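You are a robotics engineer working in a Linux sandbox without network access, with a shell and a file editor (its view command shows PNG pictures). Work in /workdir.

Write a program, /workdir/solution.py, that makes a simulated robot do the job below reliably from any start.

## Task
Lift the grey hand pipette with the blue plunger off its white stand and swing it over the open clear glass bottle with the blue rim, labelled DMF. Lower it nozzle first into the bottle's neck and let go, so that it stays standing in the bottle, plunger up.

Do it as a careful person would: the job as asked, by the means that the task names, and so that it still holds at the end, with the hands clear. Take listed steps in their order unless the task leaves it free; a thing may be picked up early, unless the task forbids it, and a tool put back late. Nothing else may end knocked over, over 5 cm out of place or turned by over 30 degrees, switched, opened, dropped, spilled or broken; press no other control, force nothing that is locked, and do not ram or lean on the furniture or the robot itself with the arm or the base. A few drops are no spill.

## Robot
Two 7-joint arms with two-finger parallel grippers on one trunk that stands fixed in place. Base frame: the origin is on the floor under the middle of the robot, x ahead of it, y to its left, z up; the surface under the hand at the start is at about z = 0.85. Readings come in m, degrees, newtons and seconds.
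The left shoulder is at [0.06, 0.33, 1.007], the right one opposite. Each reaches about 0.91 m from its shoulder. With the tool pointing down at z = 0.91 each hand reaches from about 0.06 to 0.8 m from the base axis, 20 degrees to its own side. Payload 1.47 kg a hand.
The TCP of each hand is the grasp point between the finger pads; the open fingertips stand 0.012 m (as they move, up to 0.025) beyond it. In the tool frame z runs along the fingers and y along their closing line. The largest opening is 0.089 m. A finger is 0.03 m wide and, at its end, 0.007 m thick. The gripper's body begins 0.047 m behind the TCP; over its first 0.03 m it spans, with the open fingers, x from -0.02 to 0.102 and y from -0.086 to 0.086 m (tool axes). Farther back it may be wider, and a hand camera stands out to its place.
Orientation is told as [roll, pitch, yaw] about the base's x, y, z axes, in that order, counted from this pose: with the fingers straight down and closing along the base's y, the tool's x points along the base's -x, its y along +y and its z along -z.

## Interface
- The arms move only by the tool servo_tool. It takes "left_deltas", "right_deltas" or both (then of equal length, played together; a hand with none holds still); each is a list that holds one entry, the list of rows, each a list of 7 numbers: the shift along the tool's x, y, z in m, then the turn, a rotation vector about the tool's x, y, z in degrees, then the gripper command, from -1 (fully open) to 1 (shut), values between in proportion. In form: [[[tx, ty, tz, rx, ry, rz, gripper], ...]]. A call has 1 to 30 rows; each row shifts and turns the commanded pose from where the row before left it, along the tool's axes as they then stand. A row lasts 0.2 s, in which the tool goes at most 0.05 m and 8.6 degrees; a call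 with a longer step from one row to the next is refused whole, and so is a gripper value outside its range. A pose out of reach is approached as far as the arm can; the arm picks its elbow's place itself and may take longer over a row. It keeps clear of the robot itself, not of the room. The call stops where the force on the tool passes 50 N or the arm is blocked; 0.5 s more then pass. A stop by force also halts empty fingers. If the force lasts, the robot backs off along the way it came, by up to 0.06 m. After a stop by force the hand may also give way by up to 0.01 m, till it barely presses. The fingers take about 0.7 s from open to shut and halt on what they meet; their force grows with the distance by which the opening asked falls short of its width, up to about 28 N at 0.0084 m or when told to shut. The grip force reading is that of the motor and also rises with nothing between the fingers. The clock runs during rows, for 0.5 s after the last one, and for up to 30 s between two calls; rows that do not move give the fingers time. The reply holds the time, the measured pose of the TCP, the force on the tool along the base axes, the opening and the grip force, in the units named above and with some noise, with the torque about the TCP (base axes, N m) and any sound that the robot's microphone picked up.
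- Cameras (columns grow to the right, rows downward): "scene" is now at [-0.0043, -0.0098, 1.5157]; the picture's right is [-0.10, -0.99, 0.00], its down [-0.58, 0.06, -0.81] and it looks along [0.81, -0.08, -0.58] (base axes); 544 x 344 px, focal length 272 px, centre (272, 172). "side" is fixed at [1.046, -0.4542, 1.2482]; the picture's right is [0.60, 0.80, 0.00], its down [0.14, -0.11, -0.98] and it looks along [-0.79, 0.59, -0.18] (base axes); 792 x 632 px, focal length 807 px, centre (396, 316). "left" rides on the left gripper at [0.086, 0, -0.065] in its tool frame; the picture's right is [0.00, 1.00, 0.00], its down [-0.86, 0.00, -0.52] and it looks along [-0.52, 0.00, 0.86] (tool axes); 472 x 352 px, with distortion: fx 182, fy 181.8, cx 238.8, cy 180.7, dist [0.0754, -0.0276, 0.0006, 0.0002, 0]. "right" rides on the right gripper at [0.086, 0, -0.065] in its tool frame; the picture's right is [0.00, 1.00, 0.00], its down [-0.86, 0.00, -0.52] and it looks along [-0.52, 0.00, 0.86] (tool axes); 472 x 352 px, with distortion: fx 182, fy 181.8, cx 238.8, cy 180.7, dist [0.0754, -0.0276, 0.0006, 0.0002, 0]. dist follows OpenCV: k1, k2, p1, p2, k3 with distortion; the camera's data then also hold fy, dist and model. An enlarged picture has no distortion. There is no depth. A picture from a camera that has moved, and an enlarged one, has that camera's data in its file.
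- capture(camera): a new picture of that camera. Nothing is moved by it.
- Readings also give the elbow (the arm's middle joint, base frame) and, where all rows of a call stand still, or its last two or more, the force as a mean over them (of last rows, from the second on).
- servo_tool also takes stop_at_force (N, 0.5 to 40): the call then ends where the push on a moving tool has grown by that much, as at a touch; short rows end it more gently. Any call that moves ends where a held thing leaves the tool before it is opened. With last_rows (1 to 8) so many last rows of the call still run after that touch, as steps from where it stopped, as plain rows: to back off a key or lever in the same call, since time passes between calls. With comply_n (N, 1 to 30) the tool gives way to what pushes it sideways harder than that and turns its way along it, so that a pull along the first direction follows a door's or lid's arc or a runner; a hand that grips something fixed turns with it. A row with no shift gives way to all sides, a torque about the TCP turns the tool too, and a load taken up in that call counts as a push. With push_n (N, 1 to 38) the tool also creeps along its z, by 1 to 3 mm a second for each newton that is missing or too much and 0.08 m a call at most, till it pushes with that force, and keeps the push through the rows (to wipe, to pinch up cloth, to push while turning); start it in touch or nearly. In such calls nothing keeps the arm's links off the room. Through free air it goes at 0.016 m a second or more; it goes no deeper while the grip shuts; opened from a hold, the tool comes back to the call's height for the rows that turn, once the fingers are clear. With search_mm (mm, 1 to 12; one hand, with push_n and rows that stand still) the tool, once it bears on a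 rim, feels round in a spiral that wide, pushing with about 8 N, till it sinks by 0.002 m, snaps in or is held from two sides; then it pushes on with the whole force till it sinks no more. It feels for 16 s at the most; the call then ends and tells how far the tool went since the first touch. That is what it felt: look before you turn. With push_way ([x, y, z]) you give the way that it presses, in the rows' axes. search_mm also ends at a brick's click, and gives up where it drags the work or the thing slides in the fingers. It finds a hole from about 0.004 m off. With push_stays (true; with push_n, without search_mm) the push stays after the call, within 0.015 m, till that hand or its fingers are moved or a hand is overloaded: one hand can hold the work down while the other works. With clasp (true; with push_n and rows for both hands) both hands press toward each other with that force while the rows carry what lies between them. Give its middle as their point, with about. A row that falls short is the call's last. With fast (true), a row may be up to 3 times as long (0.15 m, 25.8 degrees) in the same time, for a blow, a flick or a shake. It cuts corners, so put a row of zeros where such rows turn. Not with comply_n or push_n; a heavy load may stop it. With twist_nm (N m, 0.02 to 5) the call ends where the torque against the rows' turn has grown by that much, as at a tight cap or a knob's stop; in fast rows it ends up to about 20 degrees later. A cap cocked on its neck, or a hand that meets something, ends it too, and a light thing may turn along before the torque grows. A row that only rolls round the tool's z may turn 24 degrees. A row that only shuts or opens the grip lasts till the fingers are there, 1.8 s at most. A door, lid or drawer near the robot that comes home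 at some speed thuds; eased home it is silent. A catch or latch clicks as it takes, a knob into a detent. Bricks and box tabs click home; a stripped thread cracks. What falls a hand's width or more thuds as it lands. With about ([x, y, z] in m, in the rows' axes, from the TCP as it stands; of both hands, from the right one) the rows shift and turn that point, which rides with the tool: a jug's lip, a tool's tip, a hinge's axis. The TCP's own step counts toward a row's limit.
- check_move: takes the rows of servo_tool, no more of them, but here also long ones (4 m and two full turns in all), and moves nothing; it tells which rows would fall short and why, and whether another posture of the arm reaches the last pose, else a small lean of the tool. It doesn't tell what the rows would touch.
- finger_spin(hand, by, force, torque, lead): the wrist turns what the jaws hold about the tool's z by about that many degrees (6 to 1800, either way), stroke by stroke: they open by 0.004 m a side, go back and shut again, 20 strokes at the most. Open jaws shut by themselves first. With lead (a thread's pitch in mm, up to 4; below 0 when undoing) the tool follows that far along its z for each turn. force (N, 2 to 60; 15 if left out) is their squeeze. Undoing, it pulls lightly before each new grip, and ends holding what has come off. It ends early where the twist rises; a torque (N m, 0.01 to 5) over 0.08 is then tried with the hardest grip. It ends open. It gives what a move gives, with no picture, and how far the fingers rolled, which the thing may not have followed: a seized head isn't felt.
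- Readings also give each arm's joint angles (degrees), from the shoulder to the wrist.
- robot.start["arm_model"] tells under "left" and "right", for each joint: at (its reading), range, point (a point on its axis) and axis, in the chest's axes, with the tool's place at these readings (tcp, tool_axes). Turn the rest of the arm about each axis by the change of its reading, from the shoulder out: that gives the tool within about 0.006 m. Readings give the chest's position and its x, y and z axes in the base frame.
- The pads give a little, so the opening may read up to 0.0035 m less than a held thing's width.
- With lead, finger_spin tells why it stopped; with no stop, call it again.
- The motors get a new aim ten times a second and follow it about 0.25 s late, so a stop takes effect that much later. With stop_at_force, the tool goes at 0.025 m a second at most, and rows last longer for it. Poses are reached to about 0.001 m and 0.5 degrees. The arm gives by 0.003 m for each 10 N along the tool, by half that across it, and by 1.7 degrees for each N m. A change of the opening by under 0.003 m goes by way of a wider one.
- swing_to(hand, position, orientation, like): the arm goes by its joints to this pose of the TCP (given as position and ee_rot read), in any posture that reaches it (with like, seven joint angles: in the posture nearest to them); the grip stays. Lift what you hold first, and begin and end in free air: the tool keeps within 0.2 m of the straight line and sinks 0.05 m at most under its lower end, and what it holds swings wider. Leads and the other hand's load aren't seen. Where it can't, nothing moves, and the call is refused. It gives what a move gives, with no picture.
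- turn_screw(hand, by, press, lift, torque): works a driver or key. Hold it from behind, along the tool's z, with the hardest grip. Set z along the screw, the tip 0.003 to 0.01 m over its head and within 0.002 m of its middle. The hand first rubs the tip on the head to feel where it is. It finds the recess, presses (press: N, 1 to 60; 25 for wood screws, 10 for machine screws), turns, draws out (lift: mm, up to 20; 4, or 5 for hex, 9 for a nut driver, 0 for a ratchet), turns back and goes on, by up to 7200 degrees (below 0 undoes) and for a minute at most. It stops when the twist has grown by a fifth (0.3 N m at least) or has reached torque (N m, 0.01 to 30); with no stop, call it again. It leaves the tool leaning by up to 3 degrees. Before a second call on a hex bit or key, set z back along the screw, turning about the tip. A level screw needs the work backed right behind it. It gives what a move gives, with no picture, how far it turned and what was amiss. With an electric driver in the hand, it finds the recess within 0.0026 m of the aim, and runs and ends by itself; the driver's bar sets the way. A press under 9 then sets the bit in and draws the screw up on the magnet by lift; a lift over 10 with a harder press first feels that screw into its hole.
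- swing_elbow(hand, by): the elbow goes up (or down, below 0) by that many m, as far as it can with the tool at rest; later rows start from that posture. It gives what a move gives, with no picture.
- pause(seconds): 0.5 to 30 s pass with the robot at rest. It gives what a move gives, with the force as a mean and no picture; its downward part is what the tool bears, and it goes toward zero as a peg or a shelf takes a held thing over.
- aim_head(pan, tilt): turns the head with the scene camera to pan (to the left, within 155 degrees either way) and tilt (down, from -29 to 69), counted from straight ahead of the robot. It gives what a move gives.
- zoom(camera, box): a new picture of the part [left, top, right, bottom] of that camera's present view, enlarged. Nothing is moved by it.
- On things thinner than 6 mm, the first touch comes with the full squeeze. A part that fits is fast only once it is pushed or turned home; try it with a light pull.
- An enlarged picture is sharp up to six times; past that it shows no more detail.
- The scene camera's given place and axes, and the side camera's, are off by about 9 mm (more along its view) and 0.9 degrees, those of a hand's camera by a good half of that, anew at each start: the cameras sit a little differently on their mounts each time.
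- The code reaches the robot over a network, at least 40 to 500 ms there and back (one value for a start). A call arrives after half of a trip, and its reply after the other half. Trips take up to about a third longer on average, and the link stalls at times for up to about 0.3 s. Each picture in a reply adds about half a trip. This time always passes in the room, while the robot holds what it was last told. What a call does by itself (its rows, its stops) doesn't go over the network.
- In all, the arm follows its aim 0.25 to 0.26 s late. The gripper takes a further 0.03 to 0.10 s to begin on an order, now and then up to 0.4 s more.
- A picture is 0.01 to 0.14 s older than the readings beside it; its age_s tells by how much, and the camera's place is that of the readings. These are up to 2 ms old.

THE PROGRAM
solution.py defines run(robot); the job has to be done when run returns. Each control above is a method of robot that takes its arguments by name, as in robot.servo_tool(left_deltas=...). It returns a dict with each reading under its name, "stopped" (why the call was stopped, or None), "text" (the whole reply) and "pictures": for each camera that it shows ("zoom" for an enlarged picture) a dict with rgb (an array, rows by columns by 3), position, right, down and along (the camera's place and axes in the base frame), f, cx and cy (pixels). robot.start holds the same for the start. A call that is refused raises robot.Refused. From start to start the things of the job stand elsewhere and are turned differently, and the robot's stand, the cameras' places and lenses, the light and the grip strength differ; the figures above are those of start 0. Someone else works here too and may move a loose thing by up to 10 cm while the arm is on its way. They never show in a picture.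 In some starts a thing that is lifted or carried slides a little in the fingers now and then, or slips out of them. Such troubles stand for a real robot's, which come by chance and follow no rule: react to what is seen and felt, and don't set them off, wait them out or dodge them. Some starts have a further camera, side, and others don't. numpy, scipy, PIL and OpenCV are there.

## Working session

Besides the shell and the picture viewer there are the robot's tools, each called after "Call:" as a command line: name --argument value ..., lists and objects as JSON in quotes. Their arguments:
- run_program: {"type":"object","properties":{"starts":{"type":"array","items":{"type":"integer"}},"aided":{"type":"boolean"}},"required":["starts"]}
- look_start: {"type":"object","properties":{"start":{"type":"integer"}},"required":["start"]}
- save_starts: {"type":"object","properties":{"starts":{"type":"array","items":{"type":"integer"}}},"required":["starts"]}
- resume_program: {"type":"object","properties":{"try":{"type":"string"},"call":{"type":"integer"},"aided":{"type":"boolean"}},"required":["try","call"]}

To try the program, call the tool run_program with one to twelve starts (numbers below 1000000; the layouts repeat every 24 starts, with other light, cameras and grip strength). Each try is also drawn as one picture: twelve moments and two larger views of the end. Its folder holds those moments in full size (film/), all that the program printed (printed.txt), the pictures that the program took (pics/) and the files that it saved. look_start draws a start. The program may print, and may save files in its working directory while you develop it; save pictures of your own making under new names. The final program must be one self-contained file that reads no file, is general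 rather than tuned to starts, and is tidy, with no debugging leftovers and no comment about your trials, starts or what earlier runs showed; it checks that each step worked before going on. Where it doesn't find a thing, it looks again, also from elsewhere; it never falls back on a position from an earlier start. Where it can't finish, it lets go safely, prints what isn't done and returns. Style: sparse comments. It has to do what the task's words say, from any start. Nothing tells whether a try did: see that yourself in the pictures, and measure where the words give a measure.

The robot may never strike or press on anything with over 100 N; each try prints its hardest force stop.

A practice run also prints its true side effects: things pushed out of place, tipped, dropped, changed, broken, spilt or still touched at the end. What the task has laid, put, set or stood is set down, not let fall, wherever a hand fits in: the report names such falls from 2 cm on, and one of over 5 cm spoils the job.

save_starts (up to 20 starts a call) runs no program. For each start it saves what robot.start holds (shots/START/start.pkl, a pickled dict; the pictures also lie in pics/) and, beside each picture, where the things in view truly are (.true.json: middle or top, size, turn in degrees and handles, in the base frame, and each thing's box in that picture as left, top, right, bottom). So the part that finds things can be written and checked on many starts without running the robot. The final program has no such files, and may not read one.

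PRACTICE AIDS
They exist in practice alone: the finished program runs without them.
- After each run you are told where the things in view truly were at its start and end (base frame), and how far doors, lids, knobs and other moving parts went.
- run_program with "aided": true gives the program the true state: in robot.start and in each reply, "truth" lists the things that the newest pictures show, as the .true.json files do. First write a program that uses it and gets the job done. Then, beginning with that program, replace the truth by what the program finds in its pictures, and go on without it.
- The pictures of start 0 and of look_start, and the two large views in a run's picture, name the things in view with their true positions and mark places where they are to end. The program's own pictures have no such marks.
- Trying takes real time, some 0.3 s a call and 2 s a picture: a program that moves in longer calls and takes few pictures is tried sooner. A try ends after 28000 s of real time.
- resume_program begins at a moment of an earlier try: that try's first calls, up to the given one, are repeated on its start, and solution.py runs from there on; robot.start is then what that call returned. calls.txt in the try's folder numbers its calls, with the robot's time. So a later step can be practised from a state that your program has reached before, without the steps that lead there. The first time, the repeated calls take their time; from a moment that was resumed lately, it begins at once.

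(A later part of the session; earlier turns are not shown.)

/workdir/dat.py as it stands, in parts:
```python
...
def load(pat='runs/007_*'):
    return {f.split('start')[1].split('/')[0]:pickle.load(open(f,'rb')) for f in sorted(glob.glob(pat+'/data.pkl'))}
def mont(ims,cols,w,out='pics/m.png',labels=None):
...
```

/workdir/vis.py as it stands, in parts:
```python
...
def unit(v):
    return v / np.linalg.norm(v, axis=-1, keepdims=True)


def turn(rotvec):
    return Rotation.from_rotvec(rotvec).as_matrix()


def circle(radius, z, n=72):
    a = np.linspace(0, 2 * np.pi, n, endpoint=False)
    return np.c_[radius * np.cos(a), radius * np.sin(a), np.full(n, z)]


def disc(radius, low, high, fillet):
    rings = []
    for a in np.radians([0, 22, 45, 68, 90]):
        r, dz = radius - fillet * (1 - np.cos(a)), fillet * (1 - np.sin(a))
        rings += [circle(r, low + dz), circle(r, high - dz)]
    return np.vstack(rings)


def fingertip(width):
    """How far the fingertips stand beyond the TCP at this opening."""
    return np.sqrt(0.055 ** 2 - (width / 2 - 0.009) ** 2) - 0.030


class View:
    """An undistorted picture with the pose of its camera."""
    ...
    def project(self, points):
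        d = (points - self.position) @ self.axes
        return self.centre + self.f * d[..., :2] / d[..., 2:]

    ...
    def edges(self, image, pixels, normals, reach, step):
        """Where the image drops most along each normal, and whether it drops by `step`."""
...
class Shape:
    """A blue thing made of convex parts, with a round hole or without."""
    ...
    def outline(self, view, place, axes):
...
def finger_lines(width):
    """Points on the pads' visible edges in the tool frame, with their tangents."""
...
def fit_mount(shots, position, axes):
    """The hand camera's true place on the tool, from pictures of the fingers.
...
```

```bash
cd /workdir && cat vis.py && cat tv.py && cat e3.py && cat dat.py && cat mont.py && ls runs
```

```text
import cv2
import numpy as np
from scipy.ndimage import gaussian_filter1d, map_coordinates
from scipy.optimize import least_squares
from scipy.spatial.transform import Rotation

UP = np.array([0.0, 0.0, 1.0])


def unit(v):
    return v / np.linalg.norm(v, axis=-1, keepdims=True)


def turn(rotvec):
    return Rotation.from_rotvec(rotvec).as_matrix()


def circle(radius, z, n=72):
    a = np.linspace(0, 2 * np.pi, n, endpoint=False)
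    return np.c_[radius * np.cos(a), radius * np.sin(a), np.full(n, z)]


def disc(radius, low, high, fillet):
    rings = []
    for a in np.radians([0, 22, 45, 68, 90]):
        r, dz = radius - fillet * (1 - np.cos(a)), fillet * (1 - np.sin(a))
        rings += [circle(r, low + dz), circle(r, high - dz)]
    return np.vstack(rings)


def fingertip(width):
    """How far the fingertips stand beyond the TCP at this opening."""
    return np.sqrt(0.055 ** 2 - (width / 2 - 0.009) ** 2) - 0.030


class View:
    """An undistorted picture with the pose of its camera."""

    def __init__(self, picture, position, axes):
        self.rgb = picture["rgb"].astype(np.float32)
        self.f = picture["f"]
        self.centre = np.array([picture["cx"], picture["cy"]]) - 0.5
        self.position, self.axes = position, axes
        r, g, b = np.moveaxis(cv2.GaussianBlur(self.rgb, (0, 0), 0.7), 2, 0)
        self.light = (r + g + b) / 3
        self.chroma = b - (r + g) / 2
        strength = (b - np.maximum(r, g)) / (b + 20)
        # The loose screw caps are a deeper, redder blue than collar and rim.
        self.blue = ((strength > 0.2) & (g - r > 0.18 * (b - r))).astype(np.uint8)

    def project(self, points):
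        d = (points - self.position) @ self.axes
        return self.centre + self.f * d[..., :2] / d[..., 2:]

    def on_level(self, pixel, z):
        ray = self.axes @ np.r_[(pixel - self.centre) / self.f, 1.0]
        return self.position + ray * (z - self.position[2]) / min(ray[2], -1e-3)

    def edges(self, image, pixels, normals, reach, step):
        """Where the image drops most along each normal, and whether it drops by `step`."""
        t = np.arange(-reach - 3, reach + 3.01, 0.5)
        at = pixels[:, None] + t[None, :, None] * normals[:, None]
        values = map_coordinates(image, [at[..., 1], at[..., 0]], order=1, cval=np.nan)
        drop = -np.nan_to_num(gaussian_filter1d(values, 1.5, axis=1, order=1))
        k = 6 + drop[:, 6:-6].argmax(axis=1)
        i = np.arange(len(k))
        a, b, c = drop[i, k - 1], drop[i, k], drop[i, k + 1]
        shift = t[k] + np.clip(0.25 * (a - c) / np.minimum(a - 2 * b + c, -1e-6), -0.5, 0.5)
        return pixels + shift[:, None] * normals, values[i, k - 6] - values[i, k + 6] > step


class Shape:
    """A blue thing made of convex parts, with a round hole or without."""

    def __init__(self, parts, hole=None):
        self.parts, self.hole = parts, hole

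    def template(self, view, place, axes):
        polygons = [cv2.convexHull(view.project(place + p @ axes.T).astype(np.float32))[:, 0]
                    for p in self.parts]
        low, high = np.vstack(polygons).min(axis=0), np.vstack(polygons).max(axis=0)
        band = max(2, int(0.14 * (high - low).max()))
        corner = np.floor(low) - band - 1
        inside = np.zeros(tuple((high - corner + band + 2).astype(int))[::-1], np.uint8)
        for p in polygons:
            cv2.fillPoly(inside, [np.round((p - corner) * 16).astype(np.int32)], 1, shift=4)
        around = cv2.dilate(inside, np.ones((2 * band + 1,) * 2, np.uint8))
        if self.hole is not None:
            p = view.project(place + self.hole @ axes.T)
            cv2.fillPoly(inside, [np.round((p - corner) * 16).astype(np.int32)], 0, shift=4)
        around = around - inside
        weights = inside / max(inside.sum(), 1) - 1.5 * around / around.sum()
        return weights.astype(np.float32), corner

    def search(self, view, z, axes=np.eye(3)):
        """Places at height z where the picture shows this shape, with scores up to 1."""
        count, _, stats, middles = cv2.connectedComponentsWithStats(view.blue)
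        found = []
        for (x, y, w, h, area), middle in zip(stats[1:], middles[1:]):
            place = view.on_level(middle, z)
            depth = (place - view.position) @ view.axes[:, 2]
            if not 0.04 < depth < 1.5 or area < 6e-5 * (view.f / depth) ** 2:
                continue
            weights, corner = self.template(view, place, axes)
            pad = max(weights.shape)
            window = np.pad(view.blue, pad)[y:y + h + 2 * pad, x:x + w + 2 * pad]
            match = cv2.matchTemplate(window.astype(np.float32), weights, cv2.TM_CCORR)
            _, score, _, best = cv2.minMaxLoc(match)
            shift = np.array(best) + [x - pad, y - pad] - corner
            found.append((score, view.on_level(view.project(place) + shift, z)))
        return sorted(found, key=lambda f: -f[0])

    def outline(self, view, place, axes):
        normals = circle(1, 0, 40)[:, :2]
        points = [p[(view.project(place + p @ axes.T) @ normals.T).argmax(axis=0)]
                  for p in self.parts]
        outward = [normals] * len(points)
        if self.hole is not None:
            uv = view.project(place + self.hole @ axes.T)
            points.append(self.hole[(uv @ normals.T).argmax(axis=0)])
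            outward.append(-normals)
        return np.vstack(points), np.vstack(outward)

    def fit(self, view, place, axes=np.eye(3), sink=0.02, lean=1e-5):
        """Fits the outline to the picture. Height and lean give way by about `sink` and `lean`.

        Returns the place, the axes and the share of the outline that was met."""
        spread = np.array([0.02, 0.02, sink, lean, lean])
        x = np.zeros(5)

        def pose(x):
            return place + x[:3], axes @ turn([x[3], x[4], 0])

        def misfit(x, points, seen, normals):
            p, a = pose(x)
            return ((view.project(p + points @ a.T) - seen) * normals).sum(axis=1)

        scale = view.f / np.linalg.norm(place - view.position)
        for reach in (0.003, 0.002, 0.001, 0.0006):
            p, a = pose(x)
            points, normals = self.outline(view, p, a)
            seen, ok = view.edges(view.chroma, view.project(p + points @ a.T), normals,
                                  max(2.0, reach * scale), 22)
            if ok.sum() < 12:
                return place, axes, 0.0
            data = points[ok], seen[ok], normals[ok]
            x = least_squares(lambda x: np.r_[misfit(x, *data), x / spread], x,
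                              loss="soft_l1", f_scale=0.6, x_scale=spread).x
        met = (np.abs(misfit(x, *data)) < max(1.0, 0.0004 * scale)).sum() / len(points)
        return *pose(x), met


HEAD = Shape([disc(0.017, 0.0, 0.012, 0.0025), disc(0.0086, 0.0275, 0.034, 0.002)])
RIM = Shape([disc(0.0225, -0.0034, 0.0, 0.0003)], hole=circle(0.0177, 0.0))


def finger_lines(width):
    """Points on the pads' visible edges in the tool frame, with their tangents."""
    tip, rows = fingertip(width), []
    for y in (-width / 2, width / 2):
        rows += [[x, y, tip, np.sign(y), 0, 0] for x in np.linspace(-0.009, 0.009, 8)]
        rows += [[-0.015, y, tip - d, 0, 0, np.sign(y)] for d in np.linspace(0.006, 0.026, 8)]
        rows += [[0.0142, y + np.sign(y) * d, tip - 0.0013, 0, 1, 0] for d in (0.001, 0.0018, 0.0026)]
    rows = np.array(rows)
    return rows[:, :3], rows[:, 3:]


def fit_mount(shots, position, axes):
    """The hand camera's true place on the tool, from pictures of the fingers.

    `shots` pairs each picture with its opening. Also returns the share of edges met."""
    spread = np.r_[[0.005] * 3, [np.radians(0.5)] * 3]
    views = [(View(picture, position, axes), *finger_lines(width)) for picture, width in shots]

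    def misfit(x, data):
        out = []
        for view, points, seen, normals in data:
            view.position, view.axes = position + x[:3], turn(x[3:]) @ axes
            out.append(((view.project(points) - seen) * normals).sum(axis=1))
        return np.concatenate(out)

    x = np.zeros(6)
    for reach in (0.016, 0.008, 0.003, 0.001):
        data = []
        for view, points, tangents in views:
            view.position, view.axes = position + x[:3], turn(x[3:]) @ axes
            uv = view.project(points)
            along = unit(view.project(points + 1e-4 * tangents) - uv)
            normals = np.c_[along[:, 1], -along[:, 0]]
            seen, ok = view.edges(-np.log(view.light + 20), uv, normals, reach * view.f / 0.12, 0.3)
            data.append((view, points[ok], seen[ok], normals[ok]))
        x = least_squares(lambda x: np.r_[misfit(x, data), x / spread], x,
                          loss="soft_l1", f_scale=0.7, x_scale=spread).x
    met = (np.abs(misfit(x, data)) < 1.5).sum() / sum(len(v[1]) for v in views)
    fit_mount.res = misfit(x, data); fit_mount.x = x
    return position + x[:3], turn(x[3:]) @ axes, met
from dat import *
from vis import *
np.set_printoptions(precision=1,suppress=True,linewidth=220)
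D=load()
def given(x):
    p=x['pic'];return p['position'],np.c_[p['right'],p['down'],p['along']]
RES=[]
for s,d in D.items():
    p,R=d[8]['pose'];gp,ga=given(d[8]);m0=R.T@(gp-p),R.T@ga
    mp,ma,met=fit_mount([(d[i]['pic'],d[i]['w']) for i in (8,12)],*m0)
    if len(fit_mount.res)==76: RES.append(fit_mount.res)
    o=f"{s} met {met:.2f} nom {(m0[0]-[.086,0,-.065])*1e3} dx {fit_mount.x[:3]*1e3} {np.degrees(fit_mount.x[3:])}"
    for i in (9,13,15,10):
        x=d[i];p,R=x['pose'];v=View(x['pic'],p+R@mp,R@ma)
        S,T=(RIM,x['B']*[1,1,0]+[0,0,.993]) if i==10 else (HEAD,x['P']*[1,1,0]+[0,0,1.065])
        c=S.search(v,T[2])
        if not c: o+=' none';continue
        q,_,met=S.fit(v,c[0][1],sink=.001 if i==10 else .02);o+=f" | {c[0][0]:.2f} {(q-T)*1e3} {met:.2f}"
    print(o)
print(np.mean(RES,0).reshape(4,-1)); print(np.std(RES,0).mean())
for s,d in D.items():
    o=s
    for i in range(7):
        x=d[i];v=View(x['pic'],*given(x));o+=' |'
        for S,T in((HEAD,x['P']*[1,1,0]+[0,0,1.065]),(RIM,x['B']*[1,1,0]+[0,0,.993])):
            c=S.search(v,T[2]);g=[k for k in c if np.linalg.norm(k[1]-T)<.045];b=[k for k in c if np.linalg.norm(k[1]-T)>=.045]
            o+=' %s/%s'%('%2d(%2d)'%(g[0][0]*99,np.linalg.norm(g[0][1]-T)*1e3) if g else '  --  ','%2d'%(b[0][0]*99) if b else '--')
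    print(o)
def run(robot):
    b=B(robot);T={t['name']:t for t in robot.start['truth']};D=[]
    def tr(n):
        for t in b.st.get('truth',[]): T[t['name']]=t
        return np.array(T[n]['centre'])
    mount={}
    for h in('left','right'):
        p,R=b.pose(h);c=robot.start['pictures'][h]
        mount[h]=(R.T@(c['position']-p),R.T@np.c_[c['right'],c['down'],c['along']],c)
    def shot(tag,c,P=None,half=None,box=None):
        if c=='scene': k=head;pos=k['position'];A=np.c_[k['right'],k['down'],k['along']]
        else: p,R=b.pose(c);pos=p+R@mount[c][0];A=R@mount[c][1];k=mount[c][2]
        H,W=k['rgb'].shape[:2]
        if box is None:
            d=A.T@(np.array(P)-pos);u=k['cx']+k['f']*d[0]/d[2];v=k['cy']+k['f']*d[1]/d[2];r=min(H/2,k['f']*half/d[2])
            u=np.clip(u,r*W/H,W-r*W/H);v=np.clip(v,r,H-r);box=[int(u-r*W/H),int(v-r),int(u+r*W/H),int(v+r)]
        try: pic=b.call('zoom',camera=c,box=box)['pictures']['zoom']
        except robot.Refused as e: print(tag,box,e);return
        D.append(dict(tag=tag,cam=c,pic=pic,pose=None if c=='scene' else b.pose(c),w=b.st.get(c+'_grip_width'),P=tr('hand pipette'),B=tr('glass bottle')))
    b.go('right',[.28,-.45,1.28],R0,step=.05,w=.005)
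    b.go('left',[.28,.45,1.28],R0,step=.05,w=.005)
    b.call('aim_head',pan=0,tilt=38);head=b.look('scene')
    P=tr('hand pipette');Bo=tr('glass bottle');P[2]=1.08;Bo[2]=.993
    for c in('scene','left','right'):
        shot('tile',c,[.65,0,1.0],.22)
    shot('tile','scene',[.65,.35,1.0],.22);shot('tile','scene',[.65,-.35,1.0],.22)
    shot('P','scene',P,.07);shot('B','scene',Bo,.07)
    h='left';R=tool(-18,20)
    b.g[h]=-1
    b.call('swing_to',hand=h,position=[.42,.1,1.25],orientation=euler(tool(-15,30)),like=[55,0,10,130,75,-50,-50])
    G=np.array([P[0],P[1],1.024])-R[:,2]*.014
    b.go(h,G+[-.11,.035,.17],R,w=.089);shot('wide',h,box=[0,0,472,352]);shot('fing',h,box=[110,170,370,340]);shot('P',h,P,.05);shot('B',h,Bo,.06);shot('S',h,[P[0],P[1],.92],.14)
    b.go(h,G+[-.10,.03,.05],R,w=.045);shot('fing',h,box=[150,170,330,305]);shot('P',h,P,.04);shot('S',h,[P[0],P[1],.92],.14)
    b.go(h,G+[-.05,.016,0],R);shot('P',h,P,.04)
    pickle.dump(D,open('data.pkl','wb'))
import pickle,glob,numpy as np
from PIL import Image,ImageDraw
def load(pat='runs/007_*'):
    return {f.split('start')[1].split('/')[0]:pickle.load(open(f,'rb')) for f in sorted(glob.glob(pat+'/data.pkl'))}
def mont(ims,cols,w,out='pics/m.png',labels=None):
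    ims=[Image.fromarray(np.ascontiguousarray(i)).convert('RGB') for i in ims]
    ims=[i.resize((w,int(i.height*w/i.width)),Image.LANCZOS) for i in ims]
    h=max(i.height for i in ims);m=Image.new('RGB',(cols*w,h*((len(ims)+cols-1)//cols)))
    for k,i in enumerate(ims):
        if labels: ImageDraw.Draw(i).text((3,3),str(labels[k]),fill=(255,0,0))
        m.paste(i,((k%cols)*w,(k//cols)*h))
    m.save(out)
import sys,glob
from PIL import Image,ImageDraw
out,cols,w=sys.argv[1],int(sys.argv[2]),int(sys.argv[3]);fs=sys.argv[4:]
ims=[Image.open(f).convert('RGB') for f in fs]
ims=[i.resize((w,int(i.height*w/i.width)),Image.LANCZOS) for i in ims]
h=max(i.height for i in ims)
m=Image.new('RGB',(cols*w,h*((len(ims)+cols-1)//cols)))
for k,i in enumerate(ims):
    ImageDraw.Draw(i).text((3,3),'/'.join(fs[k].split('/')[-3:]).replace('pics/',''),fill=(255,0,0));m.paste(i,((k%cols)*w,(k//cols)*h))
m.save(out)
003_start5
004_start5
005_start2
005_start4
005_start5
006_start0
006_start1
006_start10
006_start11
006_start14
006_start3
006_start7
006_start8
007_start24
007_start26
007_start27
007_start28
007_start37
007_start39
007_start41
007_start47
007_start49
007_start56
```

```bash
cd /workdir && python tv.py && python -c "
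from dat import *
D=load()
d=D['24']
mont([x['pic']['rgb'] for x in d[7:]],3,600)
"; nproc; free -g
```

```text
24 met 0.91 nom [ 0.3 -0.3  0.4] dx [-2.7  1.6  1.8] [ 0.1  0.1 -0.4] | 0.93 [ 2.7 -0.9 -7.4] 0.69 | 0.90 [ 3.8 -1.5 -4.5] 0.69 | 0.91 [ 3.1 -1.2 -3.5] 0.64 | 0.73 [ 3.  1. -7.] 0.62
26 met 0.84 nom [ 0.4 -0.4  0.4] dx [-2.1  1.5  8. ] [-0.3 -0.4  0.3] | 0.96 [ 3.6 -1.2 -5.9] 0.70 | 0.96 [ 3.8 -1.2 -2.5] 0.82 | 0.97 [ 2.  -0.7 -1.8] 0.81 | 0.88 [ 3.3  1.6 -2.5] 0.70
27 met 0.93 nom [-0.5  0.   0.3] dx [ 9.4 -3.2 -1.5] [-0.3  0.1  0.1] | 0.95 [ 4.2 -0.7 -5.7] 0.70 | 0.92 [ 3.5 -1.1 -3.9] 0.82 | 0.94 [ 2.3 -1.2 -2.6] 0.81 | 0.80 [ 4.3  1.7 -3. ] 0.64
28 met 0.92 nom [ 0.4 -0.3  0.1] dx [-0.4  0.4  1.5] [ 0.2 -0.2 -0.1] | 0.94 [ 3.5 -1.2 -7. ] 0.70 | 0.91 [ 4.1 -0.6 -3.8] 0.80 | 0.93 [ 2.8 -1.3 -3.1] 0.70 | 0.32 [ 0.9 -0.3 -3.1] 0.56
37 met 0.86 nom [-0.   1.1  1.1] dx [-8.1 -5.3  4.4] [ 0.1  0.  -0.3] | 0.97 [ 3.8  0.4 -4.9] 0.70 | 0.95 [ 3.  -1.  -2.8] 0.81 | 0.97 [ 2.3 -1.  -2.1] 0.78 | 0.76 [ 2.8  1.7 -2.2] 0.76
39 met 0.87 nom [0.3 0.3 0.1] dx [-0.9 -5.4  2.9] [ 0.4 -0.1 -0. ] | 0.94 [ 2.9 -1.2 -6.5] 0.69 | 0.92 [ 3.4 -1.  -3.7] 0.80 | 0.93 [ 2.3 -0.8 -2.8] 0.76 | 0.74 [ 3.4  1.1 -5.8] 0.70
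41 met 0.92 nom [-0.3 -0.8  0.5] dx [ 1.3  1.6 -5.9] [-0.3  0.   0. ] | 0.94 [ 3.2 -1.  -6.5] 0.70 | 0.88 [ 3.8 -1.2 -4.7] 0.72 | 0.89 [ 3.1 -1.3 -3.7] 0.69 | 0.73 [ 4.4 -0.1 -6.6] 0.66
47 met 0.91 nom [ 0.3 -0.  -0. ] dx [0.4 2.5 1.4] [-0.2 -0.  -0.1] | 0.94 [ 4.1 -1.4 -6.2] 0.68 | 0.93 [ 3.3 -1.  -3.5] 0.80 | 0.95 [ 2.  -1.  -2.5] 0.79 | 0.90 [ 3.8  1.  -0.8] 0.68
49 met 0.89 nom [0.4 0.7 0.6] dx [0.1 2.6 5.4] [ 0.1  0.1 -0.3] | 0.95 [ 4.4 -1.1 -6. ] 0.68 | 0.94 [ 3.3 -0.8 -3. ] 0.85 | 0.96 [ 2.1 -1.  -2.3] 0.81 | 0.59 [ 3.6  3.4 -3.8] 0.24
56 met 0.92 nom [0.2 0.1 0.5] dx [-4.   0.1  0.3] [-0.  -0.1 -0.1] | 0.93 [ 4.  -1.  -6.5] 0.69 | 0.91 [ 3.8 -1.2 -3.7] 0.79 | 0.94 [ 3.  -1.  -2.3] 0.71 | 0.76 [ 4.6  1.7 -4.4] 0.62
[[ 0.6  0.6  0.6  0.5  0.5  0.5  0.4  0.4 -0.4 -0.4 -0.5 -0.5 -0.5 -0.6 -0.6 -0.6 -0.9 -1.4 -1.5]
 [ 0.6  0.5  0.6  0.5  0.5  0.5  0.5  0.5 -0.4 -0.4 -0.4 -0.4 -0.4 -0.4 -0.4 -0.4 -1.  -1.4 -1.5]
 [ 0.3  0.2 -0.1  0.1  0.1  0.1  0.   0.1 -0.3 -0.4 -0.4 -0.4 -0.4 -0.5 -0.5 -0.5  3.8 -2.  -2. ]
 [ 0.1  0.1  0.1  0.1  0.1  0.1  0.1  0.1 -0.5 -0.5 -0.5 -0.5 -0.5 -0.5 -0.5 -0.5  3.8 -2.  -2. ]]
0.31017178964847386
24 | 86(13)/29 63(12)/ 7 |   --  /27 75(12)/-- | 92(12)/-- 63(18)/18 |   --  /30 62(13)/-- | 85(13)/--   --  / 7 | 93(11)/25 77(12)/ 9 |  7(18)/25 79(12)/15
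26 | 86(25)/31 58(41)/ 8 |   --  /30 72(16)/-- | 89( 5)/41 57( 2)/22 |   --  /30 58(41)/20 | 87(25)/--   --  / 7 | 91(25)/--   --  / 8 |   --  /29 64(43)/--
27 | 85(21)/16 57(31)/ 8 |   --  /31 80(19)/-- | 86(13)/30 74(15)/23 |   --  /16 61(31)/-- | 85(21)/--   --  / 8 | 94(21)/--   --  / 9 |   --  /22 88(30)/--
28 | 88(25)/--   --  / 7 |   --  /15 44( 5)/-- | 79(16)/-- 17(13)/19 |   --  /--   --  /-- | 87(24)/--   --  / 9 | 90(25)/-- 16(27)/-- | 90(26)/-- 19(28)/--
37 | 93(10)/ 6 28(15)/14 |   --  /23 75(13)/-- | 92( 9)/25 68(12)/17 |   --  /22   --  /16 | 93(10)/-- 31(15)/-- | 92(10)/-- 43(15)/-- | 91(10)/-- 43(15)/--
39 | 85(16)/26 66(22)/ 7 |   --  /27 80( 6)/-- | 85( 7)/16 45( 5)/25 |   --  /--   --  /-- | 85(16)/28 68(21)/ 8 | 90(15)/--   --  / 9 |   --  /25 82(21)/--
41 | 88(10)/22 68( 5)/22 |   --  /14 51( 8)/21 | 87( 6)/20 69(10)/24 |   --  /--   --  /-- | 88(10)/22 70( 7)/22 | 94( 9)/11 85( 7)/12 | 64( 8)/-- 86( 7)/--
47 | 87( 3)/32 73( 8)/ 8 |   --  /20 53( 6)/-- | 83(12)/36 69(18)/23 |   --  /30 71( 8)/-- | 87( 3)/--   --  / 7 | 93( 3)/--   --  /11 |   --  /26 90( 6)/--
49 | 86(12)/22 53(10)/ 7 |   --  /21 59(10)/-- | 83(22)/--   --  /24 |   --  /23 53(11)/-- | 88(13)/--   --  / 7 | 93(12)/--   --  /10 |   --  /24 68(11)/--
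56 | 85(10)/23 61(15)/ 8 |   --  /28 74(10)/-- | 68(44)/62   --  /40 |   --  /17 42(12)/-- | 86( 8)/11 25(17)/ 8 | 93( 9)/--   --  /14 |   --  /24 85(14)/--
2
               total        used        free      shared  buff/cache   available
Mem:               3           0           3           0           0           3
Swap:              0           0           0
```

View /workdir/pics/m.png

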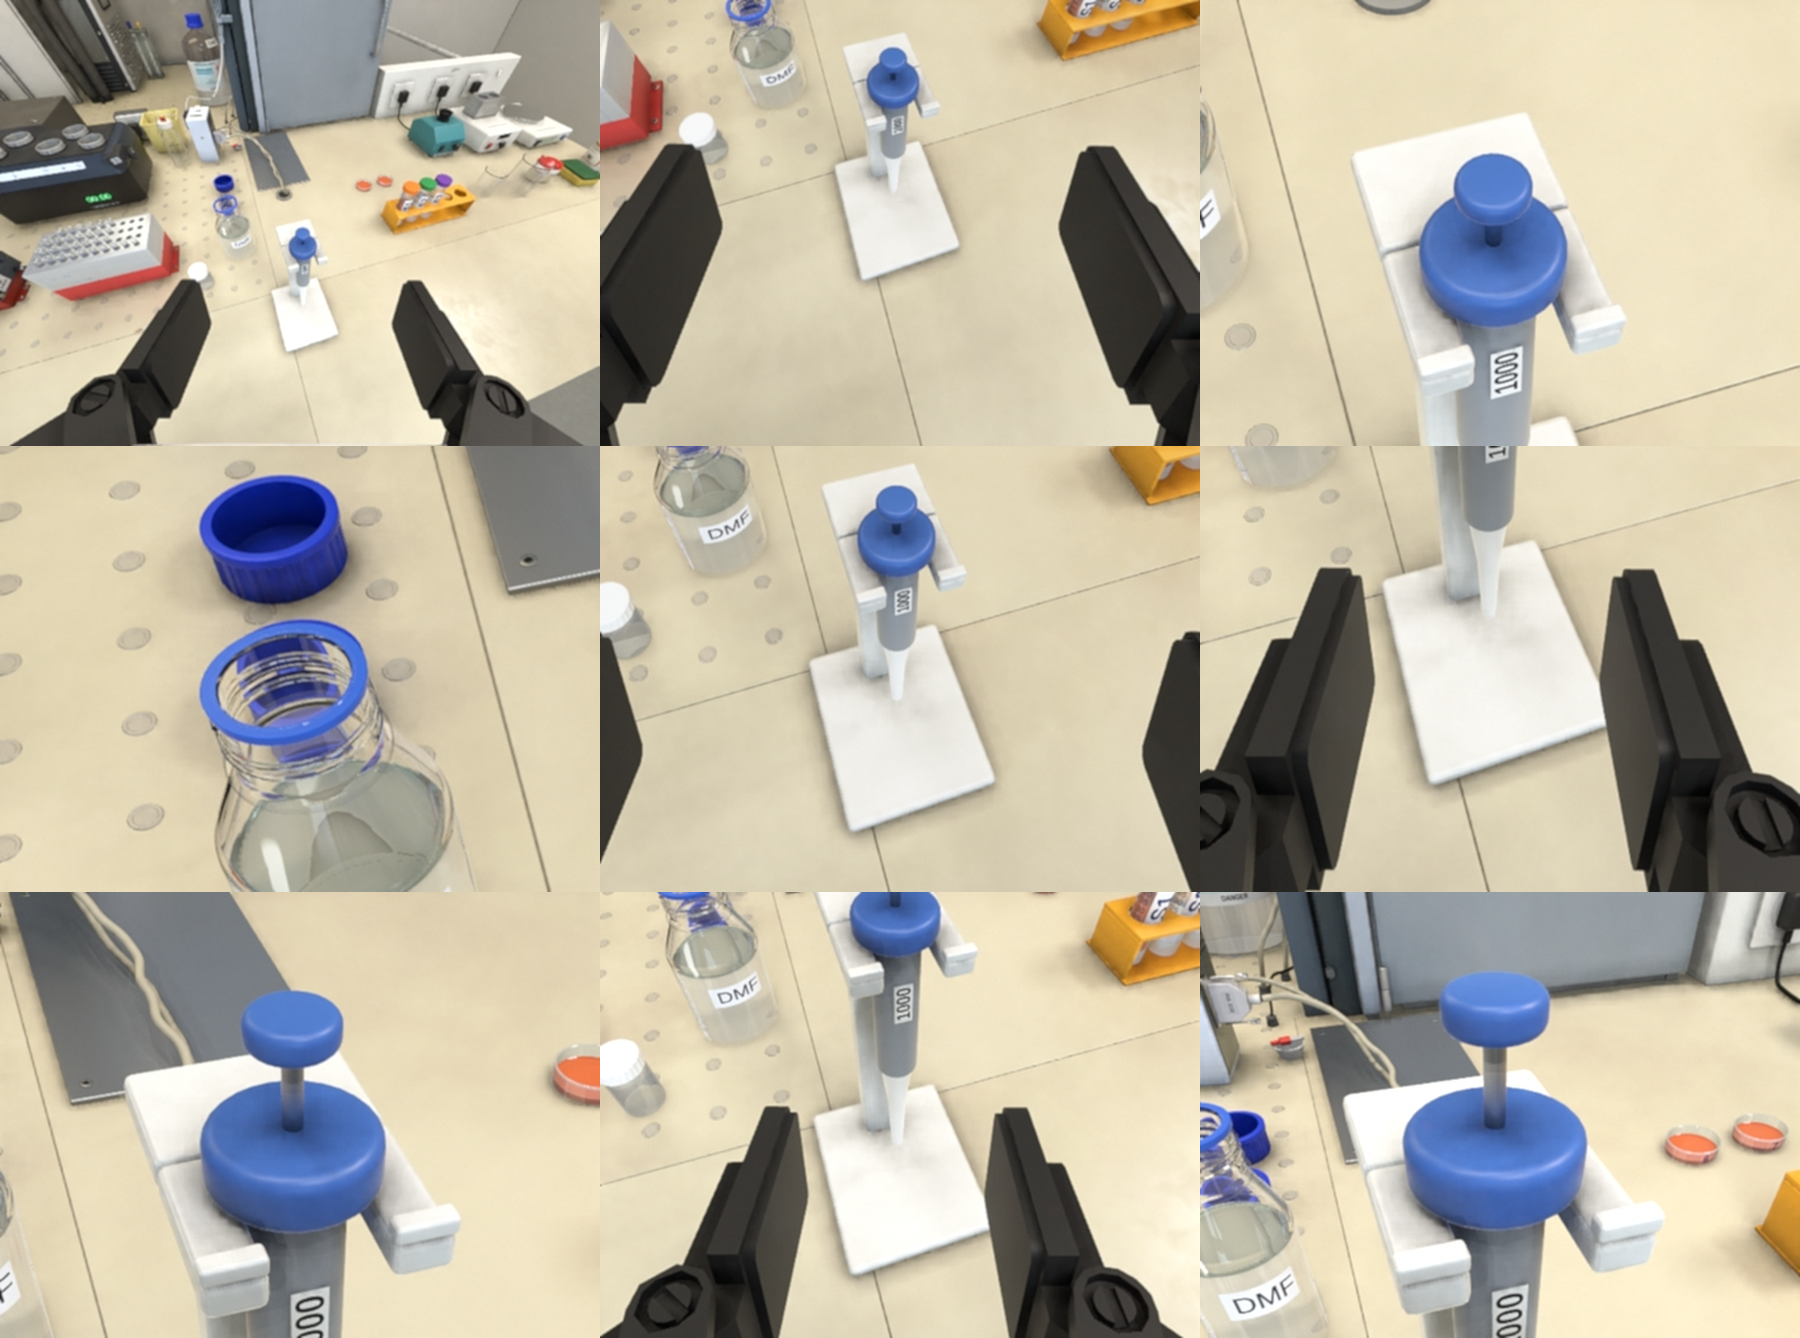

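```bash
cd /workdir && cat > t1.py <<'E'
from dat import *
from vis import *
D=load()
def given(x):
    p=x['pic'];return p['position'],np.c_[p['right'],p['down'],p['along']]
ims=[]
for s in ('24','27'):
    d=D[s];p,R=d[8]['pose'];gp,ga=given(d[8]);m0=R.T@(gp-p),R.T@ga
    mp,ma,met=fit_mount([(d[i]['pic'],d[i]['w']) for i in (8,12)],*m0)
    for i in (8,12):
        v=View(d[i]['pic'],mp,ma);pts,_=finger_lines(d[i]['w']);uv=v.project(pts)
        im=(255*(v.rgb/255)**.55).astype(np.uint8);K=4
        im=cv2.resize(im,None,fx=K,fy=K,interpolation=cv2.INTER_CUBIC)
        for u in uv: cv2.circle(im,tuple(((u+.5)*K-.5).round().astype(int)),2,(255,0,0),-1)
        c=((uv[:19].mean(0)+.5)*K).astype(int);x0=max(0,c[0]-330);y0=max(0,c[1]-400)
        ims.append(im[y0:y0+800,x0:x0+500]);print(d[i]['w'],v.f,v.rgb.shape)
mont(ims,4,450)
E
python t1.py
```

```text
0.0888 340.3 (351, 472, 3)
0.0452 485.0 (351, 472, 3)
0.0883 340.3 (351, 472, 3)
0.045 485.0 (351, 472, 3)
```

View /workdir/pics/m.png

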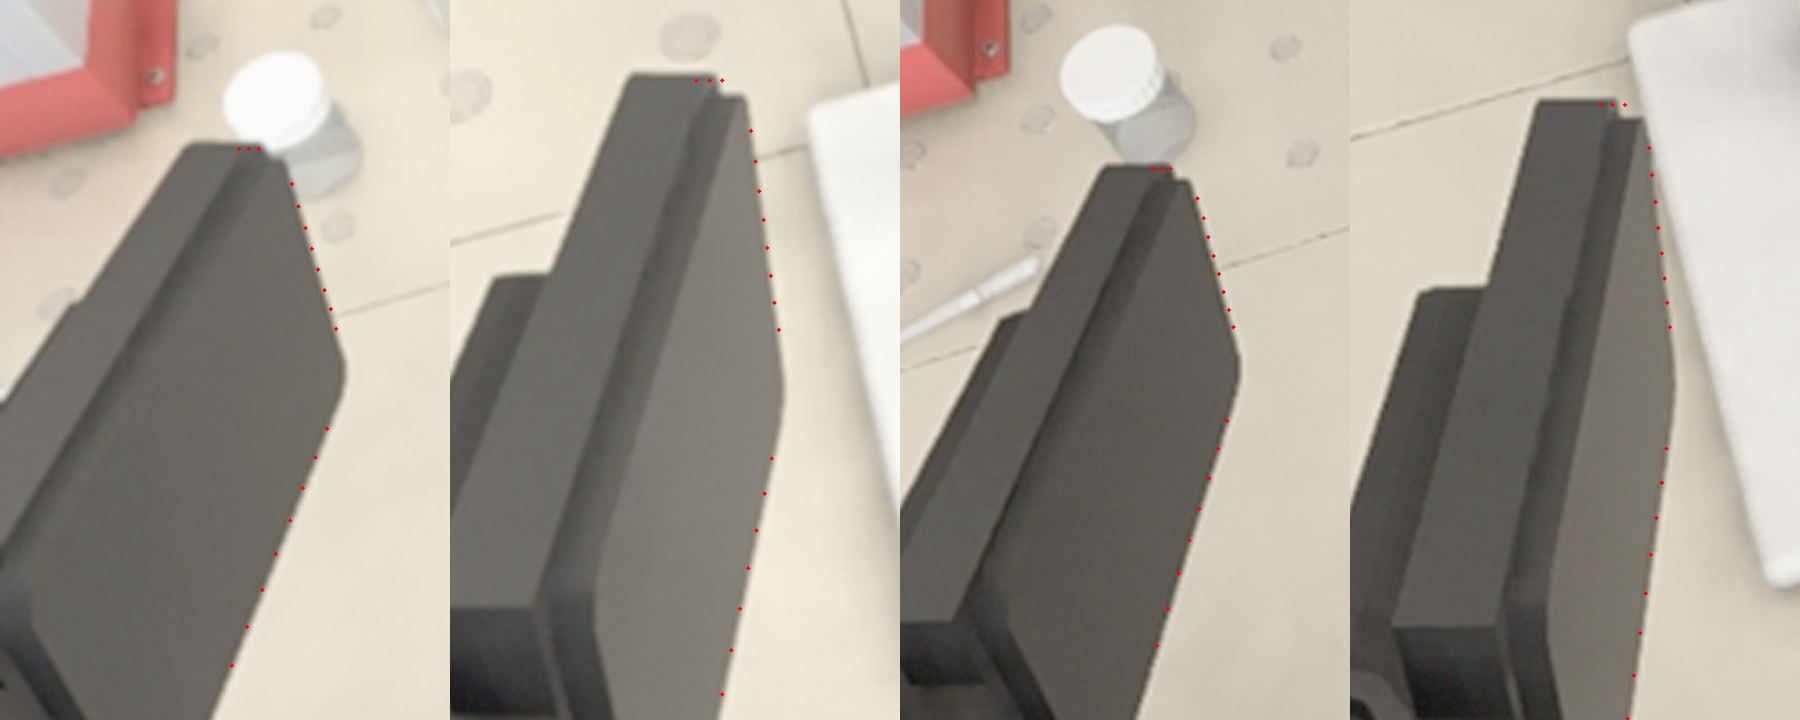

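```bash
cd /workdir && cat > ba.py <<'E'
from dat import *
from vis import *
import vis
np.set_printoptions(precision=2,suppress=True,linewidth=220)
D=load()
def given(x):
    p=x['pic'];return p['position'],np.c_[p['right'],p['down'],p['along']]
g0=dict(ptip=0,pbot=.0148,py=0,ctip=0,cr=.017,ch=.012,cf=.0025,kr=.0086,k0=.0275,k1=.034,kf=.002,ro=.0225,ri=.0177,rt=.0034,cz=1.065,rz=.993,fb=0,cb=0)
names=list(g0)
def lines(width,g):
    tip, rows = fingertip(width), []
    for s in (-1,1):
        y=s*(width/2+g['py'])
        rows += [[x, y, tip+g['ptip'], s, 0, 0] for x in np.linspace(-0.009, 0.009, 8)]
        rows += [[-g['pbot'], y, tip - d, 0, 0, s] for d in np.linspace(0.006, 0.026, 8)]
        rows += [[0.015, s*(width/2+d), tip+g['ctip'], 0, 1, 0] for d in np.linspace(0.003, 0.0056,4)]
    rows = np.array(rows)
    return rows[:, :3], rows[:, 3:]
def shapes(g):
    return Shape([disc(g['cr'],0,g['ch'],g['cf']),disc(g['kr'],g['k0'],g['k1'],g['kf'])]),Shape([disc(g['ro'],-g['rt'],0,.0003)],hole=circle(g['ri'],0))
M={};V={}
for s,d in D.items():
    p,R=d[8]['pose'];gp,ga=given(d[8]);m0=R.T@(gp-p),R.T@ga
    mp,ma,met=fit_mount([(d[i]['pic'],d[i]['w']) for i in (8,12)],*m0)
    M[s]=(m0,fit_mount.x.copy())
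    for i in (8,12,9,13,15,10): V[s,i]=View(d[i]['pic'],None,None)
S=list(D)
def unpack(x):
    return {n:g0[n]+x[k]*1e-3 for k,n in enumerate(names)},x[len(names):].reshape(-1,6)*1e-3
def setview(s,i,m):
    v=V[s,i];mp,ma=M[s][0][0]+m[:3],turn(m[3:])@M[s][0][1]
    if i in(8,12): v.position,v.axes=mp,ma
    else: p,R=D[s][i]['pose'];v.position,v.axes=p+R@mp,R@ma
    return v
def model(s,i,g,sh,idx=None):
    v=V[s,i]
    if i in(8,12):
        pts,t=lines(D[s][i]['w'],g);uv=v.project(pts);a=unit(v.project(pts+1e-4*t)-uv);n=np.c_[a[:,1],-a[:,0]];return uv+n*g['fb']*1e3,n
    T=D[s][i]['B']*[1,1,0]+[0,0,g['rz']] if i==10 else D[s][i]['P']*[1,1,0]+[0,0,g['cz']]
    pts,n=sh[i==10].outline(v,T,np.eye(3));return v.project(T+pts)+n*g['cb']*1e3,n
x=np.r_[np.zeros(len(names)),np.concatenate([M[s][1]*1e3 for s in S])]
from scipy.sparse import lil_matrix
for reach in (.005,.003,.0015,.001):
    g,m=unpack(x);sh=shapes(g);O={}
    for k,s in enumerate(S):
        for i in (8,12,9,13,15,10):
            v=setview(s,i,m[k]);uv,n=model(s,i,g,sh)
            if i in(8,12): seen,ok=v.edges(-v.light,uv,n,4,30)
            else: seen,ok=v.edges(v.chroma,uv,n,max(2,reach*v.f/np.linalg.norm(v.position-D[s][i]['B' if i==10 else 'P'])),22)
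            O[s,i]=seen,ok
    def res(x,split=False):
        g,m=unpack(x);sh=shapes(g);out=[]
        for k,s in enumerate(S):
            for i in (8,12,9,13,15,10):
                setview(s,i,m[k]);uv,n=model(s,i,g,sh);seen,ok=O[s,i];out.append(np.where(ok,((uv-seen)*n).sum(1),0))
        if split: return out
        pr=np.ones(len(names));pr[names.index('cz')]=5;pr[names.index('rz')]=5
        return np.concatenate(out+[x[:len(names)]*pr*.5,(m/np.r_[[.005]*3,[.009]*3]).ravel()*.3])
    r=least_squares(res,x,loss='soft_l1',f_scale=.5,max_nfev=12);x=r.x
    g,m=unpack(x);print(r.cost,{k:round(v*1e3,2) for k,v in g.items()})
o=res(x,True)
for j in range(6): print(np.median(o[j::6],0))
print(np.c_[m[:,:3]*1e3,np.degrees(m[:,3:])])
pickle.dump((g,dict(zip(S,m))),open('ba.pkl','wb'))
E
time python ba.py
```

```text
1161.2020300440008 {'ptip': np.float64(-1.11), 'pbot': np.float64(15.03), 'py': np.float64(-0.33), 'ctip': np.float64(-1.26), 'cr': np.float64(16.5), 'ch': np.float64(11.01), 'cf': np.float64(1.95), 'kr': np.float64(8.02), 'k0': np.float64(27.21), 'k1': np.float64(33.43), 'kf': np.float64(2.13), 'ro': np.float64(21.94), 'ri': np.float64(17.96), 'rt': np.float64(2.87), 'cz': np.float64(1064.89), 'rz': np.float64(992.53), 'fb': np.float64(-1.35), 'cb': np.float64(0.46)}
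791.172289390394 {'ptip': np.float64(-0.83), 'pbot': np.float64(15.13), 'py': np.float64(-0.3), 'ctip': np.float64(-1.23), 'cr': np.float64(16.64), 'ch': np.float64(11.05), 'cf': np.float64(2.09), 'kr': np.float64(8.26), 'k0': np.float64(27.29), 'k1': np.float64(33.27), 'kf': np.float64(1.96), 'ro': np.float64(22.14), 'ri': np.float64(17.88), 'rt': np.float64(2.84), 'cz': np.float64(1064.69), 'rz': np.float64(992.12), 'fb': np.float64(-1.09), 'cb': np.float64(0.03)}
753.446771970087 {'ptip': np.float64(-0.83), 'pbot': np.float64(15.12), 'py': np.float64(-0.29), 'ctip': np.float64(-1.25), 'cr': np.float64(16.65), 'ch': np.float64(11.07), 'cf': np.float64(2.11), 'kr': np.float64(8.26), 'k0': np.float64(27.3), 'k1': np.float64(33.29), 'kf': np.float64(1.95), 'ro': np.float64(22.15), 'ri': np.float64(17.87), 'rt': np.float64(2.84), 'cz': np.float64(1064.67), 'rz': np.float64(992.1), 'fb': np.float64(-1.07), 'cb': np.float64(0.0)}
683.5038064557901 {'ptip': np.float64(-0.79), 'pbot': np.float64(15.13), 'py': np.float64(-0.3), 'ctip': np.float64(-1.2), 'cr': np.float64(16.62), 'ch': np.float64(11.03), 'cf': np.float64(2.09), 'kr': np.float64(8.24), 'k0': np.float64(27.3), 'k1': np.float64(33.22), 'kf': np.float64(1.9), 'ro': np.float64(22.11), 'ri': np.float64(17.9), 'rt': np.float64(2.84), 'cz': np.float64(1064.71), 'rz': np.float64(992.09), 'fb': np.float64(-1.08), 'cb': np.float64(0.1)}
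[ 0.2   0.2   0.13  0.24  0.24  0.23  0.3   0.32 -0.09 -0.03  0.05  0.02  0.1   0.04  0.06  0.14 -0.02 -0.03 -0.04 -0.04 -0.18 -0.18 -0.2  -0.22 -0.27 -0.27 -0.28 -0.31 -0.04 -0.03 -0.01 -0.   -0.01  0.06  0.04  0.04
 -0.21 -0.17 -0.15 -0.14]
[ 0.4   0.2   0.27  0.24  0.27  0.45  0.42  0.44  0.3   0.26  0.34  0.33  0.36  0.37  0.45  0.42  0.11  0.14  0.14  0.17 -0.18 -0.25 -0.24 -0.21 -0.17 -0.26 -0.32 -0.39 -0.26 -0.19 -0.15 -0.23 -0.2  -0.11 -0.17 -0.11
 -0.04 -0.03 -0.03 -0.04]
[-0.27 -0.   -0.15 -0.54 -1.07 -0.44 -0.45 -0.61 -0.42 -0.3  -0.29 -0.19 -0.14 -0.31 -0.08 -0.25  0.05  0.36  0.94  1.38  0.12  0.17  0.41  0.34  0.61  0.61  0.42 -1.21  0.    0.    0.    0.    0.   -2.65  0.08  0.1
  0.01  0.03 -0.11 -0.26 -0.18  0.03  0.    0.    0.    0.    0.    0.    0.    0.   -0.03  0.    0.    0.    0.    0.    2.15  2.65  2.27  1.13  0.23  0.25  0.28  0.35  0.4   0.4   0.25  0.12  0.11  0.01 -0.05  0.03
  0.01 -0.09 -0.09 -0.07 -0.09 -0.08 -0.2  -0.24]
[ 0.04 -0.01 -0.15  0.15  0.07  0.22 -0.13 -0.19 -0.17 -0.23 -0.03 -0.12  0.3   0.16 -0.15 -0.22 -0.21 -0.09  0.12  0.16 -0.04  0.1  -0.06  0.05 -0.21  0.14  0.3   0.08  0.05 -0.03  0.   -0.06 -0.16  0.28  0.76  0.47
  0.16  0.23  0.18 -0.08 -0.18  0.15  0.22  0.45  0.47  0.24  0.29  0.1  -0.07 -0.33 -0.4  -0.2  -0.12 -0.03  0.04 -0.23  0.05  0.13  0.2  -0.15 -0.31 -0.73 -0.6  -0.71 -0.78 -0.37 -0.32 -0.26 -0.1   0.12  0.13  0.14
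 -0.06  0.22  0.4   0.29  0.08  0.08  0.02 -0.29]
[-0.76 -0.56 -0.65 -0.42 -0.32 -0.21 -0.24 -0.1   0.03  0.    0.04  0.24  0.34  0.37  0.04  0.22  0.05  0.4   0.05  0.18  0.1   0.44  0.62  0.46  0.49  0.46  0.39  0.17  0.   -0.07  0.   -0.11 -0.28 -0.5  -0.35 -0.05
 -0.06 -0.16 -0.28 -0.31 -0.65 -0.51 -0.39 -0.35 -0.45 -0.17 -0.19 -0.28 -0.22 -0.11 -0.21 -0.07 -0.13  0.05  0.35  0.35  0.26  0.26  0.17  0.03 -0.19 -0.19 -0.08 -0.06  0.21  0.24  0.19  0.22  0.17  0.17  0.16  0.19
  0.31  0.21 -0.15  0.02 -0.04 -0.26 -0.49 -0.54]
[ 0.59  1.11  1.11  0.51  0.17 -0.08 -0.19 -0.16 -0.23 -0.21 -0.21 -0.11  0.    0.21  0.64  0.69  0.49  0.22 -0.2  -0.28 -0.35 -0.33 -0.37 -0.31 -0.18 -0.1  -0.12 -0.09 -0.24 -0.18 -0.16 -0.22 -0.22 -0.23 -0.25 -0.22
  0.02  0.29  0.79  0.87  0.06  0.09  0.07  0.09  0.18  0.09  0.05  0.12  0.12  0.21  0.24  0.35  0.36  0.26  0.17  0.2  -0.01 -0.01 -0.1  -0.17 -0.14 -0.15 -0.1  -0.31 -0.23 -0.27 -0.18 -0.03  0.07  0.06  0.   -0.03
 -0.03 -0.17 -0.2  -0.12 -0.08 -0.11 -0.09  0.01]
[[-2.47  1.34  0.23  0.14  0.51 -0.52]
 [-2.02  1.47  7.79 -0.36 -0.44  0.35]
 [10.12 -3.8  -2.15 -0.51 -0.05 -0.04]
 [ 0.12  0.2   0.56  0.24 -0.09 -0.13]
 [-7.7  -6.25  3.86 -0.19 -0.08 -0.7 ]
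 [-0.45 -5.46  1.94  0.27  0.07  0.09]
 [ 2.19  1.07 -7.4  -0.43  0.17 -0.15]
 [ 1.23  2.11  0.84 -0.17 -0.17 -0.3 ]
 [ 0.83  2.28  4.96 -0.01 -0.19 -0.34]
 [-3.9  -0.26 -0.38 -0.13 -0.01 -0.26]]
real	0m26.391s
user	0m28.994s
sys	0m0.444s
```

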